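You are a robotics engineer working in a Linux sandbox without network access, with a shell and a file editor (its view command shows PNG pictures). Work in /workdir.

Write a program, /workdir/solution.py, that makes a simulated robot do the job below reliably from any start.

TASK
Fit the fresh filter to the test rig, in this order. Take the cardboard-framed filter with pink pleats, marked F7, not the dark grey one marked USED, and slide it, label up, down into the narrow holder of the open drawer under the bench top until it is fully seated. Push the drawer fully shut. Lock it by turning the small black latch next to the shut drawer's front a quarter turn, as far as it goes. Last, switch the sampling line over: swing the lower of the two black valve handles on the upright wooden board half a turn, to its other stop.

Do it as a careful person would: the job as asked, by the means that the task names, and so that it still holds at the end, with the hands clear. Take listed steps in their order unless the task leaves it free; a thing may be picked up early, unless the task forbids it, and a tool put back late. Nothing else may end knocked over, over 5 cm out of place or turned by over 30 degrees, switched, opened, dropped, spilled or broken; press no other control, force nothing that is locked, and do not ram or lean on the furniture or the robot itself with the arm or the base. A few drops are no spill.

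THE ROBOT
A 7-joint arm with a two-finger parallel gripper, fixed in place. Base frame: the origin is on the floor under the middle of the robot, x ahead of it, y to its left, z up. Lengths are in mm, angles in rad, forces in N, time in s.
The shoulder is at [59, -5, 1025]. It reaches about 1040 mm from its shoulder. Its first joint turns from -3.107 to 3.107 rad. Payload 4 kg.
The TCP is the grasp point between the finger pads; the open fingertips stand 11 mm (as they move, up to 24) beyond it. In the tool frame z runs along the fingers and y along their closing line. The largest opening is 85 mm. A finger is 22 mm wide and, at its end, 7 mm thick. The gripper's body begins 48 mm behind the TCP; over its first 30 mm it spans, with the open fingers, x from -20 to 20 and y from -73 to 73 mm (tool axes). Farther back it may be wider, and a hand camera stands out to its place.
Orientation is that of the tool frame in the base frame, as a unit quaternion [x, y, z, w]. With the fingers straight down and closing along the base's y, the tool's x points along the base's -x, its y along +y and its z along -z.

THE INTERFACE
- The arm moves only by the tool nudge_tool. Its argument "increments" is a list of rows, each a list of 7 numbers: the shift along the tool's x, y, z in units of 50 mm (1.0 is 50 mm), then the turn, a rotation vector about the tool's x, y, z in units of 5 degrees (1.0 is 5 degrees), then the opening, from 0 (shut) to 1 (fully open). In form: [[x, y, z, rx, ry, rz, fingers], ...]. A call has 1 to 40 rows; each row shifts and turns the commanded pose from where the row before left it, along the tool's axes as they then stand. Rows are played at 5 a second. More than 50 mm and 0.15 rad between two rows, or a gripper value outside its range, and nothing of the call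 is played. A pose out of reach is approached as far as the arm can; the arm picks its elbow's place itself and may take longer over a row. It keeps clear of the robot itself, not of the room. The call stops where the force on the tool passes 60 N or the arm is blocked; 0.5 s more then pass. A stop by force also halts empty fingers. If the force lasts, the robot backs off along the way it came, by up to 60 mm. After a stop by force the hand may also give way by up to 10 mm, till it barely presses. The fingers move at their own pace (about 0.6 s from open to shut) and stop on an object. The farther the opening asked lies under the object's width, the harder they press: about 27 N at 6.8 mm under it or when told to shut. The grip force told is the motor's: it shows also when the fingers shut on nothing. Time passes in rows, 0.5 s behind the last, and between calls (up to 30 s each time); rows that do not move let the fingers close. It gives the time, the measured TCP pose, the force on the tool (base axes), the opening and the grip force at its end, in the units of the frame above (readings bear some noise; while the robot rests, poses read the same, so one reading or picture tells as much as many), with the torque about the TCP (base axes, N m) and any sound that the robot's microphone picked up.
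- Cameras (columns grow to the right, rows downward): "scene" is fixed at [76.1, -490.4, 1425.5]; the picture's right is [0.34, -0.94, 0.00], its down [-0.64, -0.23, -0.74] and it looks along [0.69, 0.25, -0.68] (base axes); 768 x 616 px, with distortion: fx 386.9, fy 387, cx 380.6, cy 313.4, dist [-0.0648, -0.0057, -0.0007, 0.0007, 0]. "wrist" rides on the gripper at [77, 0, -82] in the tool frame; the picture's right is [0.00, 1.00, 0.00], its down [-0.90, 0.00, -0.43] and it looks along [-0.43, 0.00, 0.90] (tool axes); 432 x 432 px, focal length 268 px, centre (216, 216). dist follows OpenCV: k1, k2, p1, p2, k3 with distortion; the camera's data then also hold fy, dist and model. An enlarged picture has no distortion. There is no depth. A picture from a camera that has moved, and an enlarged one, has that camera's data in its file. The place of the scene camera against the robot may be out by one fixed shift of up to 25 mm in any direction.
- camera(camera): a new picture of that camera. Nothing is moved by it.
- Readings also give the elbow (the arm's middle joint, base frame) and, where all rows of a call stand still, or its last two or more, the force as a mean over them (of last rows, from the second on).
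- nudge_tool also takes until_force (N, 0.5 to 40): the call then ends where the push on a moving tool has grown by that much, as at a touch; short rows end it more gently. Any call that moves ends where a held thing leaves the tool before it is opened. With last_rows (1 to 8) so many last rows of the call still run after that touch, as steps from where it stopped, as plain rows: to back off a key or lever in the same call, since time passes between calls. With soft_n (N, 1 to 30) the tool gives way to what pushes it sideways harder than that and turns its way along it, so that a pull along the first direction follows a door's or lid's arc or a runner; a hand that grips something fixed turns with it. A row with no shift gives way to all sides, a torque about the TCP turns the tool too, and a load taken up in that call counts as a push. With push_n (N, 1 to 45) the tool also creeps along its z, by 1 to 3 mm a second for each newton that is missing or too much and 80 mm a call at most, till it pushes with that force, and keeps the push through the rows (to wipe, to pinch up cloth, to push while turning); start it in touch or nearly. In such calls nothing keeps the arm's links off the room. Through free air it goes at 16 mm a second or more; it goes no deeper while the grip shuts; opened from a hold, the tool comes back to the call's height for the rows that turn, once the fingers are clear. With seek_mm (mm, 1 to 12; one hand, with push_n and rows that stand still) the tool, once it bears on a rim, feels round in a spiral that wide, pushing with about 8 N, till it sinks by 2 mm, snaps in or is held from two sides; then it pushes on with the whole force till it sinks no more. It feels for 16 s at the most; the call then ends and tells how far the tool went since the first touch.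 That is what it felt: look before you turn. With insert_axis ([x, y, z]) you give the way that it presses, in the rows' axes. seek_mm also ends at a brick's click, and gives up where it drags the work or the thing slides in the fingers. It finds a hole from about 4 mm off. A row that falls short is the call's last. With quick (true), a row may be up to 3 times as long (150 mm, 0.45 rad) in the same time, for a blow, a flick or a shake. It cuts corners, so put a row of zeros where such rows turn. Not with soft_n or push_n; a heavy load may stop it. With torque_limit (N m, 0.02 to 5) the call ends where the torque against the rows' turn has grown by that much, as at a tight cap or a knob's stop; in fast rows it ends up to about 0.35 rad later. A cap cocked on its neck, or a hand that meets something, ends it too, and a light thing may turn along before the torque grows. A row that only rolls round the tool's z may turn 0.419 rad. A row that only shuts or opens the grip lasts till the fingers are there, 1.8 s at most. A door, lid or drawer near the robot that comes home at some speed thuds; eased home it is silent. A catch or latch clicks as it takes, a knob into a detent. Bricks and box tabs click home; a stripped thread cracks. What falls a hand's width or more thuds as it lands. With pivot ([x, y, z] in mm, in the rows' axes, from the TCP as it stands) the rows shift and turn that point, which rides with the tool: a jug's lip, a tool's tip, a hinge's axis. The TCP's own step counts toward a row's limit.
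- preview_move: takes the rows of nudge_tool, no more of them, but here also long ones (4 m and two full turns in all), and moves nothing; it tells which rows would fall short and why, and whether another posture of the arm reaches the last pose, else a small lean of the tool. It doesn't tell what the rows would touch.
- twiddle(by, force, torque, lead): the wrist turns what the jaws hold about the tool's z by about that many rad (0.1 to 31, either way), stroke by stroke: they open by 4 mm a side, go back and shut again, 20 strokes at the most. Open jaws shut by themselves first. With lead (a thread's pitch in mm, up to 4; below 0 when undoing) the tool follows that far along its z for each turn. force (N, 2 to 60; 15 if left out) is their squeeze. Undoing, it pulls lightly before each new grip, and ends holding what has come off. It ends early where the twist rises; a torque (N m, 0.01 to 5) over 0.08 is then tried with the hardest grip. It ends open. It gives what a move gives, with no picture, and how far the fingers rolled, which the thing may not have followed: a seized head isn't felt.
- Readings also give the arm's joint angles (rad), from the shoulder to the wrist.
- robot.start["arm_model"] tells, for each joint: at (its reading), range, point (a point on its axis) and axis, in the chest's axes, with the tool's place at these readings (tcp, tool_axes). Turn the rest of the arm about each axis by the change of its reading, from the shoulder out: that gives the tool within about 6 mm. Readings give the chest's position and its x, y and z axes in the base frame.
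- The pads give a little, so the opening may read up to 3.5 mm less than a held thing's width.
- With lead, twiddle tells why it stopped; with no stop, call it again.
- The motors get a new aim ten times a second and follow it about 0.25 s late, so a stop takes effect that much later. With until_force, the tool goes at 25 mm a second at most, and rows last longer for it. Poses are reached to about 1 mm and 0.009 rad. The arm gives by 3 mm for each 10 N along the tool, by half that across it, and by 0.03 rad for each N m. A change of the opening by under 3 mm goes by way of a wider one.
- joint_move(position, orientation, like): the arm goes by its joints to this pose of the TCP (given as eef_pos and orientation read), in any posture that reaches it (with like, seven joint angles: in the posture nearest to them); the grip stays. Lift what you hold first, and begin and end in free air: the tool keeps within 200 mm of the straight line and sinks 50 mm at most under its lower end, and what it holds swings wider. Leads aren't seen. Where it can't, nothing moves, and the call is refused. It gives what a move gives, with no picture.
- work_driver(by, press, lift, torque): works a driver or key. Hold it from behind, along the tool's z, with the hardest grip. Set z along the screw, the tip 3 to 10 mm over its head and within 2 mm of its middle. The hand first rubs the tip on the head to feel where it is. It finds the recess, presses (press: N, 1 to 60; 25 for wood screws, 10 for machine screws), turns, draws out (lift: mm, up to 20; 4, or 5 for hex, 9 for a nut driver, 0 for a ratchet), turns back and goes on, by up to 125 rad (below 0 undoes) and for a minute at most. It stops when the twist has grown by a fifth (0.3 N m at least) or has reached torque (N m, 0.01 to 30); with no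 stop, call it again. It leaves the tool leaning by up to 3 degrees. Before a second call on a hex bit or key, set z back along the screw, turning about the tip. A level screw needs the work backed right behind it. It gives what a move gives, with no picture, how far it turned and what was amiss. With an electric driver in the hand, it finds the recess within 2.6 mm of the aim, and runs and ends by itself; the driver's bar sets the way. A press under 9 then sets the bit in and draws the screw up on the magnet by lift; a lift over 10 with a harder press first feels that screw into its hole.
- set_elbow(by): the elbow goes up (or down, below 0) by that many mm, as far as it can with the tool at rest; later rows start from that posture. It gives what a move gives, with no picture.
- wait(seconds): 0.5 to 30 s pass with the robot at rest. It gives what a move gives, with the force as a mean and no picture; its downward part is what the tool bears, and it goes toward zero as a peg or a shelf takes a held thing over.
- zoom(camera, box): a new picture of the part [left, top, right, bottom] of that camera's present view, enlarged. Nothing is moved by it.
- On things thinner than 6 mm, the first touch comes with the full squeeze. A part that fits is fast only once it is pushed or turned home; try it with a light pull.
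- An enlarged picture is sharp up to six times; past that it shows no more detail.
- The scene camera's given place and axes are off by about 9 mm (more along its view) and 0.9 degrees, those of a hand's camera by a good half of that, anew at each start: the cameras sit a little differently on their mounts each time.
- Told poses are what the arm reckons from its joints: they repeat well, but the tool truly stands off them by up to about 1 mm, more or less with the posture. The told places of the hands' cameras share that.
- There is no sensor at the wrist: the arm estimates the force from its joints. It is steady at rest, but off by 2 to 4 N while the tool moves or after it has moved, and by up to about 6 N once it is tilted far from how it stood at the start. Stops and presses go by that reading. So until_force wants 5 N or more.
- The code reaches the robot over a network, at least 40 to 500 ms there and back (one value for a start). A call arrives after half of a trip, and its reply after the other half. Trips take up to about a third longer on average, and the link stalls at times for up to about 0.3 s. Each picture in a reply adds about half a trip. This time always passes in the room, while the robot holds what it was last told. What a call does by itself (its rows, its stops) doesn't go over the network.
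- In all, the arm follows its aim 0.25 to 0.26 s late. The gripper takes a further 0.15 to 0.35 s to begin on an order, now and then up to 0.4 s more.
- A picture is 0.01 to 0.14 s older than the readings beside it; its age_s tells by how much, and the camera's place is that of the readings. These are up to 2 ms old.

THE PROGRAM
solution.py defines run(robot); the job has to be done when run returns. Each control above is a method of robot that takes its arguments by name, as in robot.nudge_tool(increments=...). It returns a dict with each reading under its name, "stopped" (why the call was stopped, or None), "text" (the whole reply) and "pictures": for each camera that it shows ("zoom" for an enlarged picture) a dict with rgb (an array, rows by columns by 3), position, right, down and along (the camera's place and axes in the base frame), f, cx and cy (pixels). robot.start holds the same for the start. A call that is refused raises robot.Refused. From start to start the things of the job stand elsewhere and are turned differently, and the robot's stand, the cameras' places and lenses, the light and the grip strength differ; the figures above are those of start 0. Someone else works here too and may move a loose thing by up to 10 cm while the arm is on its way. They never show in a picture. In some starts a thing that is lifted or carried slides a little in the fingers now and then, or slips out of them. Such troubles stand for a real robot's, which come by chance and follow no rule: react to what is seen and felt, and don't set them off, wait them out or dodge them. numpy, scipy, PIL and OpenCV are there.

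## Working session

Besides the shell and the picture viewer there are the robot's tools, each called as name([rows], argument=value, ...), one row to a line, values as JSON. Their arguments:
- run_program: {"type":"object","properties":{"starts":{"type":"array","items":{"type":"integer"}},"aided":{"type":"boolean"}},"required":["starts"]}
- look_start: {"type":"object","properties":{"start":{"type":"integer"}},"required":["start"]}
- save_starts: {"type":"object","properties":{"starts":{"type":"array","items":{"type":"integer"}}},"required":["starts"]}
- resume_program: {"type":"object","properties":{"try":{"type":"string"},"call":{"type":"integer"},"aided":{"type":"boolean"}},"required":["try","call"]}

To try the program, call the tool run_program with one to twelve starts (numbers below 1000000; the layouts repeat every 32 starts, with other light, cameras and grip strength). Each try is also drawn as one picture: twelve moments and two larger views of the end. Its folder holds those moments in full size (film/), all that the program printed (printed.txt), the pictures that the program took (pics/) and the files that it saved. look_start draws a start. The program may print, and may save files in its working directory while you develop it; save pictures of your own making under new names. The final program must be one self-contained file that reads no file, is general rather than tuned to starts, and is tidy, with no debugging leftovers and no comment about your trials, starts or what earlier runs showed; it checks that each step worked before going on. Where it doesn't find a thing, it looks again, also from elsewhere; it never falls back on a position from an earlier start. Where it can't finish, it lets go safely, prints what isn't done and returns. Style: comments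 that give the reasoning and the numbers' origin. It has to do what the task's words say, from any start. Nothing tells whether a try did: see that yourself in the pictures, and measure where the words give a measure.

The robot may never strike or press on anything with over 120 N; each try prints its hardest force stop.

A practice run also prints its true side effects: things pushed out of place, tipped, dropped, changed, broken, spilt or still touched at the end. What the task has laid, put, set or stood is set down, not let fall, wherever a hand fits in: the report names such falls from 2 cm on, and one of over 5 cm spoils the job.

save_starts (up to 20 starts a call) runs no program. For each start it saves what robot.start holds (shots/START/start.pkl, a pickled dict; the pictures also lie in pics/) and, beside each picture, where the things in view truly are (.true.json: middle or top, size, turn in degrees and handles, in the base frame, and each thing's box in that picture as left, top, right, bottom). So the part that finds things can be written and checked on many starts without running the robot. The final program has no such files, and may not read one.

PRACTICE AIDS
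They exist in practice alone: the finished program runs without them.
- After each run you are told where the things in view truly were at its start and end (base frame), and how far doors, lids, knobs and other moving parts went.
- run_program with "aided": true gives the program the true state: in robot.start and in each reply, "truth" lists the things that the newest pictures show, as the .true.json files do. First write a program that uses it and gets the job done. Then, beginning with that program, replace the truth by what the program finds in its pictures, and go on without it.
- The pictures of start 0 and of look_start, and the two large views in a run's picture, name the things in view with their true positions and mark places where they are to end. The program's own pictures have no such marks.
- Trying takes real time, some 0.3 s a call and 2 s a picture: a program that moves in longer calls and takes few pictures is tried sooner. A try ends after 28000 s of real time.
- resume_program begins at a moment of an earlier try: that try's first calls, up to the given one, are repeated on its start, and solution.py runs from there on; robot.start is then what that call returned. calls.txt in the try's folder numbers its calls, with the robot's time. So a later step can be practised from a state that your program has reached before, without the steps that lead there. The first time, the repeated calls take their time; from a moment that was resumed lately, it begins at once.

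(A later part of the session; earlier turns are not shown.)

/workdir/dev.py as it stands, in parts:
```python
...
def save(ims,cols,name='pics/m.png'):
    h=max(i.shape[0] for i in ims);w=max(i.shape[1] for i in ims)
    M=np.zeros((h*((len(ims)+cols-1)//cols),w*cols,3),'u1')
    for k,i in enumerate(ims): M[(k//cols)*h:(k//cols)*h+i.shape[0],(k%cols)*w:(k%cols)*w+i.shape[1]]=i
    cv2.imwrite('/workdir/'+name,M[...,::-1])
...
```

```bash
cd /workdir; ls runs/017_start1000 runs/017_start1000/pics runs/017_start1000/film; cat runs/017_start1000/calls.txt | cut -c1-150; cat mont.py
```

```text
runs/017_start1000:
calls.txt
film
film.png
pics
printed.txt
solution.py

runs/017_start1000/film:
00_0s.png
01_13s.png
02_31s.png
03_42s.png
04_53s.png
05_76s.png
06_89s.png
07_118s.png
08_136s.png
09_152s.png
10_183s.png
11_205s.png

runs/017_start1000/pics:
000_scene.json
000_scene.png
000_wrist.json
000_wrist.png
003_wrist.json
003_wrist.png
006_wrist.json
006_wrist.png
009_wrist.json
009_wrist.png
013_wrist.json
013_wrist.png
021_wrist.json
021_wrist.png
024_wrist.json
024_wrist.png
028_wrist.json
028_wrist.png
030_wrist.json
030_wrist.png
033_wrist.json
033_wrist.png
035_wrist.json
035_wrist.png
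038_wrist.json
038_wrist.png
044_wrist.json
044_wrist.png
057_wrist.json
057_wrist.png
071_wrist.json
071_wrist.png
078_wrist.json
078_wrist.png
096_wrist.json
096_wrist.png
1 7.8 s joint_move
2 8.1 s camera
3 13.3 s joint_move
4 13.7 s camera
5 19.3 s joint_move
6 19.6 s camera
7 24.5 s joint_move
8 26.6 s joint_move
9 26.9 s camera
10 31.1 s nudge_tool
11 36.8 s joint_move
12 39.5 s joint_move
13 42.0 s joint_move
14 42.4 s camera
15 47.3 s nudge_tool
16 47.6 s camera
17 53.3 s nudge_tool
18 55.1 s nudge_tool
19 55.4 s camera
20 57.0 s nudge_tool
21 57.3 s camera
22 63.6 s nudge_tool
23 64.0 s camera
24 67.5 s nudge_tool
25 67.8 s camera
26 70.4 s nudge_tool
27 70.7 s camera
28 75.8 s nudge_tool
29 77.4 s nudge_tool
30 82.8 s nudge_tool
31 83.1 s camera
32 85.9 s nudge_tool
33 89.0 s joint_move
34 91.1 s joint_move
35 93.6 s joint_move
36 95.1 s nudge_tool
37 112.0 s nudge_tool
38 116.8 s nudge_tool
39 118.2 s nudge_tool
40 118.5 s camera
41 120.3 s nudge_tool
42 125.8 s joint_move
43 126.9 s nudge_tool
44 129.3 s nudge_tool
45 130.9 s nudge_tool
46 136.2 s nudge_tool
47 140.6 s nudge_tool
48 142.9 s nudge_tool
49 144.5 s nudge_tool
50 145.7 s nudge_tool
51 146.0 s camera
52 148.8 s nudge_tool
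53 152.2 s joint_move
54 155.0 s joint_move
55 157.4 s joint_move
56 159.8 s joint_move
57 160.0 s camera
58 164.4 s nudge_tool
59 170.8 s joint_move
60 173.7 s joint_move
61 176.6 s joint_move
62 179.3 s joint_move
63 180.9 s nudge_tool
64 183.1 s nudge_tool
65 184.7 s nudge_tool
66 192.2 s nudge_tool
67 197.2 s nudge_tool
68 198.8 s nudge_tool
69 200.2 s nudge_tool
70 201.6 s nudge_tool
71 201.8 s camera
72 204.4 s joint_move
import sys
from PIL import Image
def mont(out,files,cols,size=None):
    ims=[Image.open(f).convert('RGB') for f in files]
    if size: ims=[i.resize((size,int(size*i.height/i.width)),Image.LANCZOS) for i in ims]
    w=max(i.width for i in ims);h=max(i.height for i in ims)
    M=Image.new('RGB',(w*cols,h*((len(ims)+cols-1)//cols)))
    for k,i in enumerate(ims): M.paste(i,((k%cols)*w,(k//cols)*h))
    M.save(out)
if __name__=='__main__': mont('pics/m.png',sys.argv[3:],int(sys.argv[1]),int(sys.argv[2]))
```

View /workdir/runs/017_start1024/film.png

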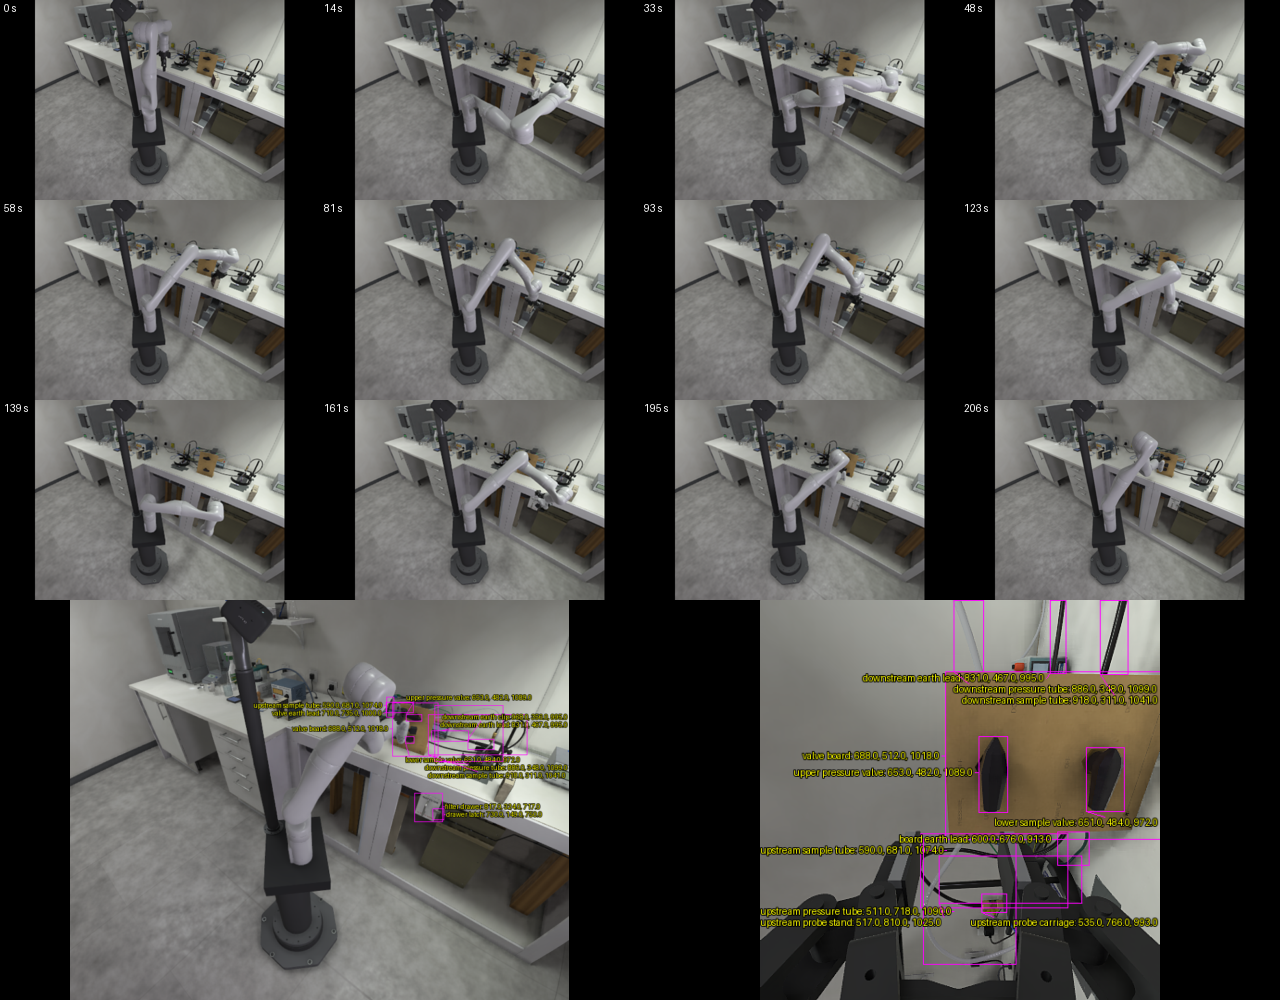

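```bash
cd /workdir; cat > seatpics.py <<'E'
import sys,glob,os
from PIL import Image, ImageDraw
ims=[]
for d in sorted(glob.glob('runs/'+sys.argv[1])):
    calls=[l.split()[-1] for l in open(d+'/calls.txt')]
    pics=[p for p in sorted(glob.glob(d+'/pics/*_wrist.png')) if '/000_' not in p]
    cams=[i for i,c in enumerate(calls) if c=='camera']
    assert len(cams)==len(pics),(d,len(cams),len(pics))
    k=next(k for k,i in enumerate(cams) if calls[i-3:i]==['nudge_tool']*3)
    print(d,len(calls),'calls, seat picture no',k,os.path.basename(pics[k]),'of',len(pics))
    im=Image.open(pics[k]).convert('RGB'); ImageDraw.Draw(im).text((4,4),d[-9:],fill=(255,255,0)); ims.append(im)
M=Image.new('RGB',(432*4,432*((len(ims)+3)//4)))
for k,i in enumerate(ims): M.paste(i,(k%4*432,k//4*432))
M.save('pics/seats.png')
E
python3 seatpics.py '017_*'
```

```text
runs/017_start1000 72 calls, seat picture no 11 044_wrist.png of 16
runs/017_start1003 66 calls, seat picture no 10 036_wrist.png of 15
runs/017_start1006 72 calls, seat picture no 12 043_wrist.png of 17
runs/017_start1009 69 calls, seat picture no 10 037_wrist.png of 16Traceback (most recent call last):
  File "/workdir/seatpics.py", line 8, in <module>
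    assert len(cams)==len(pics),(d,len(cams),len(pics))
           ^^^^^^^^^^^^^^^^^^^^
AssertionError: ('runs/017_start1012', 16, 15)
```

View /workdir/pics/seats.png

```text
The path /workdir/pics/seats.png does not exist. Please provide a valid path.
```

```bash
cd /workdir; ls runs/017_start1012/pics | grep png; head -12 runs/017_start1012/calls.txt; sed -i "s#glob.glob(d+'/pics/\*_wrist.png')#glob.glob(d+'/pics/*.png')#" seatpics.py; python3 seatpics.py '017_*'
```

```text
000_scene.png
000_wrist.png
003_scene.png
007_wrist.png
010_wrist.png
012_wrist.png
016_wrist.png
019_wrist.png
023_wrist.png
025_wrist.png
028_wrist.png
030_wrist.png
033_wrist.png
039_wrist.png
050_wrist.png
064_wrist.png
069_wrist.png
086_wrist.png
1 6.2 s nudge_tool
2 6.2 s camera
3 13.2 s joint_move
4 15.2 s joint_move
5 15.3 s camera
6 20.8 s joint_move
7 20.8 s camera
8 25.2 s joint_move
9 25.3 s camera
10 28.9 s nudge_tool
11 33.4 s joint_move
12 33.4 s camera
runs/017_start1000 72 calls, seat picture no 11 044_wrist.png of 16
runs/017_start1003 66 calls, seat picture no 10 036_wrist.png of 15
runs/017_start1006 72 calls, seat picture no 12 043_wrist.png of 17
runs/017_start1009 69 calls, seat picture no 10 037_wrist.png of 16
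runs/017_start1012 66 calls, seat picture no 11 039_wrist.png of 16
runs/017_start1015 69 calls, seat picture no 10 043_wrist.png of 15
runs/017_start1018 69 calls, seat picture no 11 043_wrist.png of 16
runs/017_start1021 71 calls, seat picture no 11 040_wrist.png of 16
runs/017_start1024 80 calls, seat picture no 13 055_wrist.png of 18
runs/017_start1027 66 calls, seat picture no 10 037_wrist.png of 15
runs/017_start1030 67 calls, seat picture no 10 038_wrist.png of 15
runs/017_start1033 71 calls, seat picture no 11 040_wrist.png of 16
```

View /workdir/pics/seats.png

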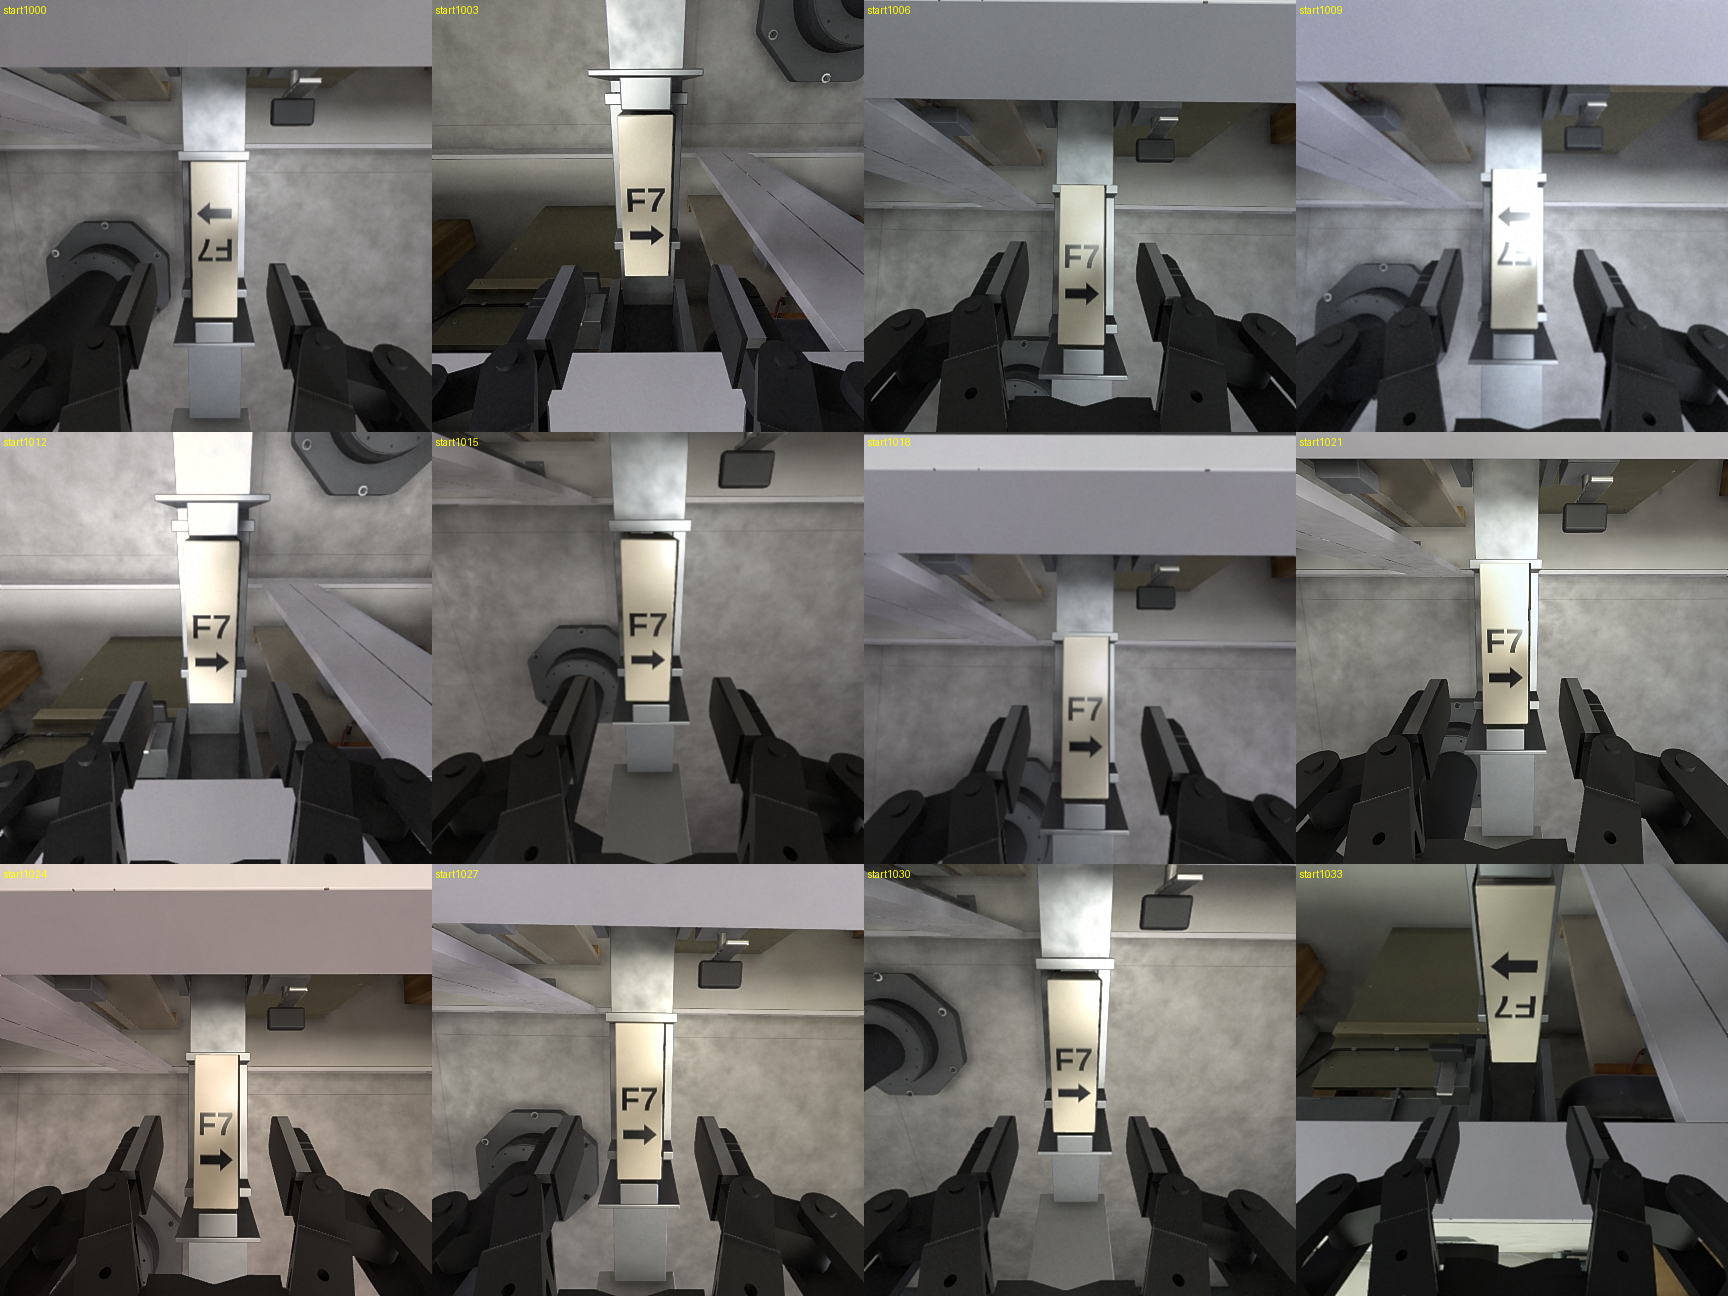

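```bash
cd /workdir; cat > slides.py <<'E'
# how far the held filter's picture moved between the grip and each later look (unaided runs)
import sys,glob,os,cv2,numpy as np
for d in sorted(glob.glob('runs/'+sys.argv[1])):
    calls=[l.split()[-1] for l in open(d+'/calls.txt')]
    pics=[p for p in sorted(glob.glob(d+'/pics/*.png')) if '/000_' not in p]
    cams=[i for i,c in enumerate(calls) if c=='camera']
    print(d[-10:],''.join(c[0] for c in calls).replace('c','C'))
E
python3 slides.py '017_*'; python3 mont.py 6 300 $(ls runs/017_start1024/pics/*_wrist.png | sed -n 2,19p)
```

```text
_start1000 jCjCjCjjCnjjjCnCnnCnCnCnCnCnnnCnjjjnnnnCnjnnnnnnnnCnjjjjCnjjjjnnnnnnnnCj
_start1003 jCjjCjCnjCnCnnCnCnCnCnCnnnCnjjnnnnCnjnnnnnnnnCnjjjCnjjjjnnnnnnnnCj
_start1006 jCjCjCjCnjjjjCnCnnCnCnCnCnCnCnnnCnjjjjnnnnCnjnnnnnnnnCnjjjCnjjnnnnnnnnCj
_start1009 jCjCjCnjjCnCnnCnCnCnCnCnnnCnjCnjnnnnCnjnnnnnnnnCnjjCnjjjjjjnnnnnnnnCj
_start1012 nCjjCjCjCnjCnCnnCnCnCnCnCnnnCnjjnnnnCnjnnnnnnnnCnjjCnjjjnnnnnnnnCj
_start1015 jjjCjCjCnjjjjjCnCnnCnCnCnCnCnnnCnjjnnnnCnjnnnnnnnnCnjjjCnjjnnnnnnnnCj
_start1018 jjCjCjCjCnjjjjCnCnnCnCnCnCnCnnnCnjjjnnnnCnjnnnnnnnnCnjjCnjjnnnnnnnnCj
_start1021 jCjCjCjCnjjCnCnnCnCnCnCnCnnnCnjjjnnnnCnjjnnnnnnnnCnjjjjCnjjjjnnnnnnnnCj
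_start1024 jjjCjjCjjCjjCnjjjjCnCnnCnCnCnCnCnnCnCnnnCnjjjnnnnCnjnnnnnnnnCnjjCnjjjjnnnnnnnnCj
_start1027 jjCjjCjCnjCnCnnCnCnCnCnCnnnCnjjnnnnCnjjnnnnnnnnCnjjCnjjjnnnnnnnnCj
_start1030 jjCjCjCnjjCnCnnCnCnCnCnCnnnCnjjnnnnCnjnnnnnnnnCnjjCnjjjjjnnnnnnnnCj
_start1033 jCjjCjCjCnjCnCnnCnCnCnCnCnnnCnjjjjnnnnCnjnnnnnnnnCnjjjjCnjjjjnnnnnnnnCj
```

View /workdir/pics/m.png

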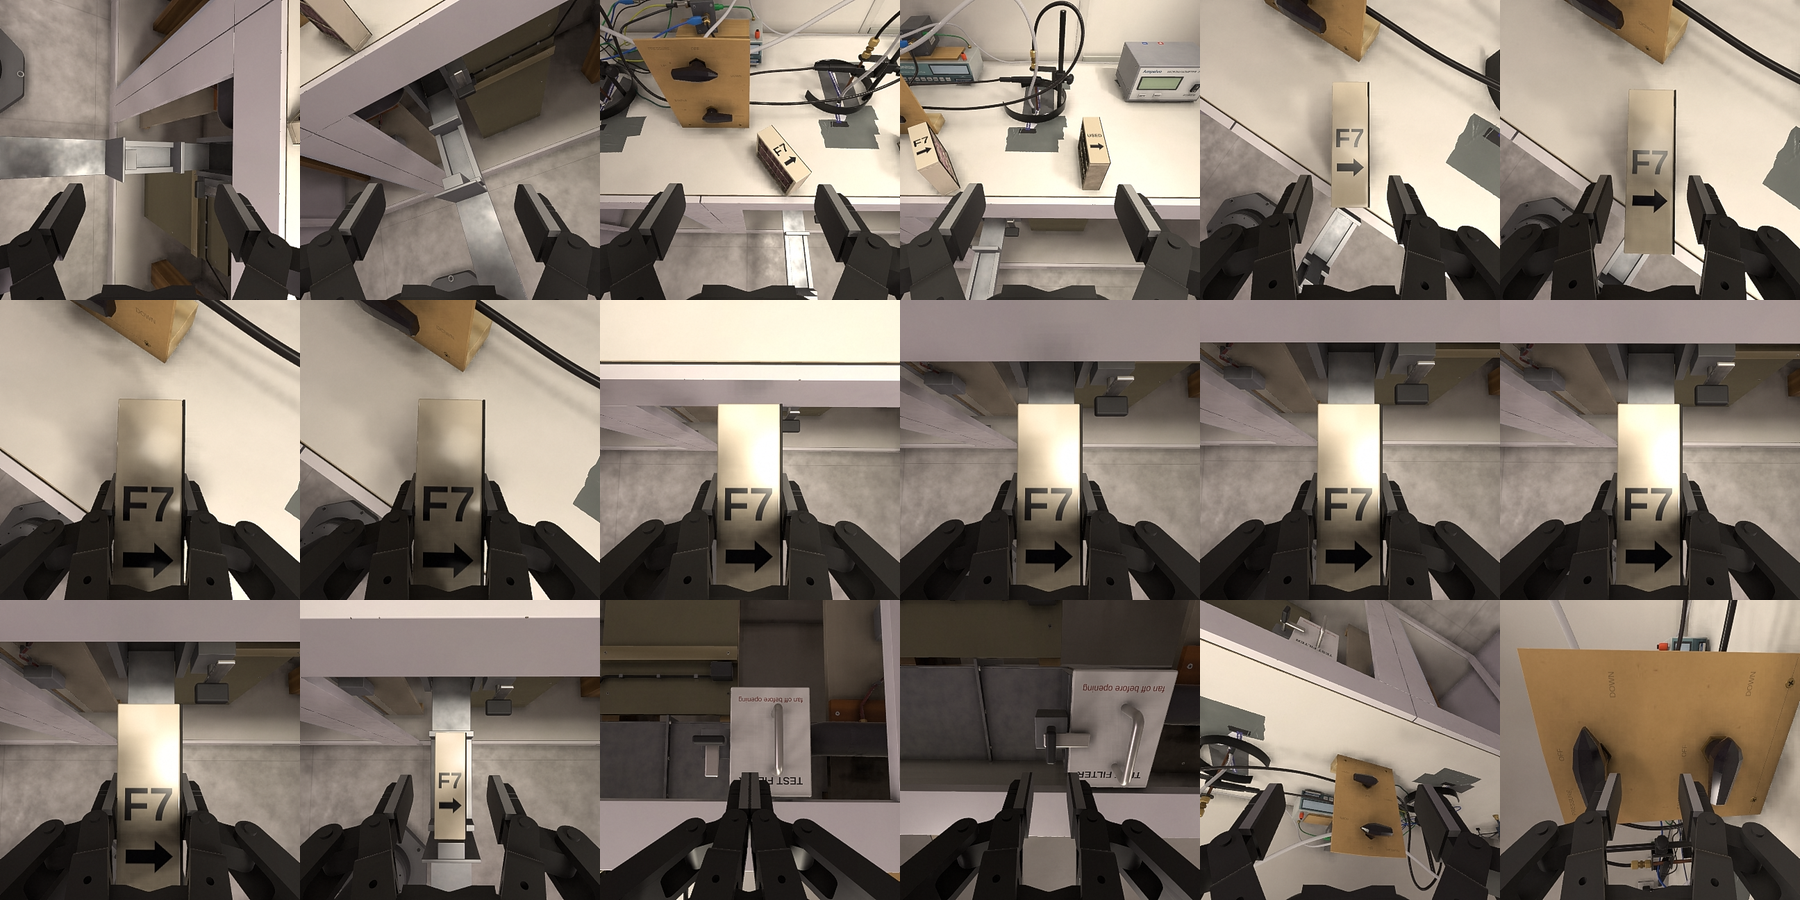

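```bash
cd /workdir; sed -n 22,41p runs/017_start1024/calls.txt | tr '\n' ';'; echo; python3 -c "
import random; random.seed(5)
L=[1,2,4,5,7,10,12,13,15,16,18,19,21,22,24,25,27,28,30,31]
print([32*random.randint(100,30000)+l for l in L])"
```

```text
22 58.5 s nudge_tool;23 60.7 s nudge_tool;24 60.9 s camera;25 62.4 s nudge_tool;26 62.5 s camera;27 67.5 s nudge_tool;28 67.7 s camera;29 70.9 s nudge_tool;30 71.1 s camera;31 73.7 s nudge_tool;32 73.8 s camera;33 77.2 s nudge_tool;34 78.3 s nudge_tool;35 78.5 s camera;36 80.8 s nudge_tool;37 81.0 s camera;38 86.1 s nudge_tool;39 87.6 s nudge_tool;40 92.7 s nudge_tool;41 92.9 s camera;
[656353, 271042, 780996, 379141, 836999, 727178, 885580, 779021, 686895, 558992, 33618, 884371, 491445, 816854, 264344, 683705, 57595, 947868, 167678, 121919]
```

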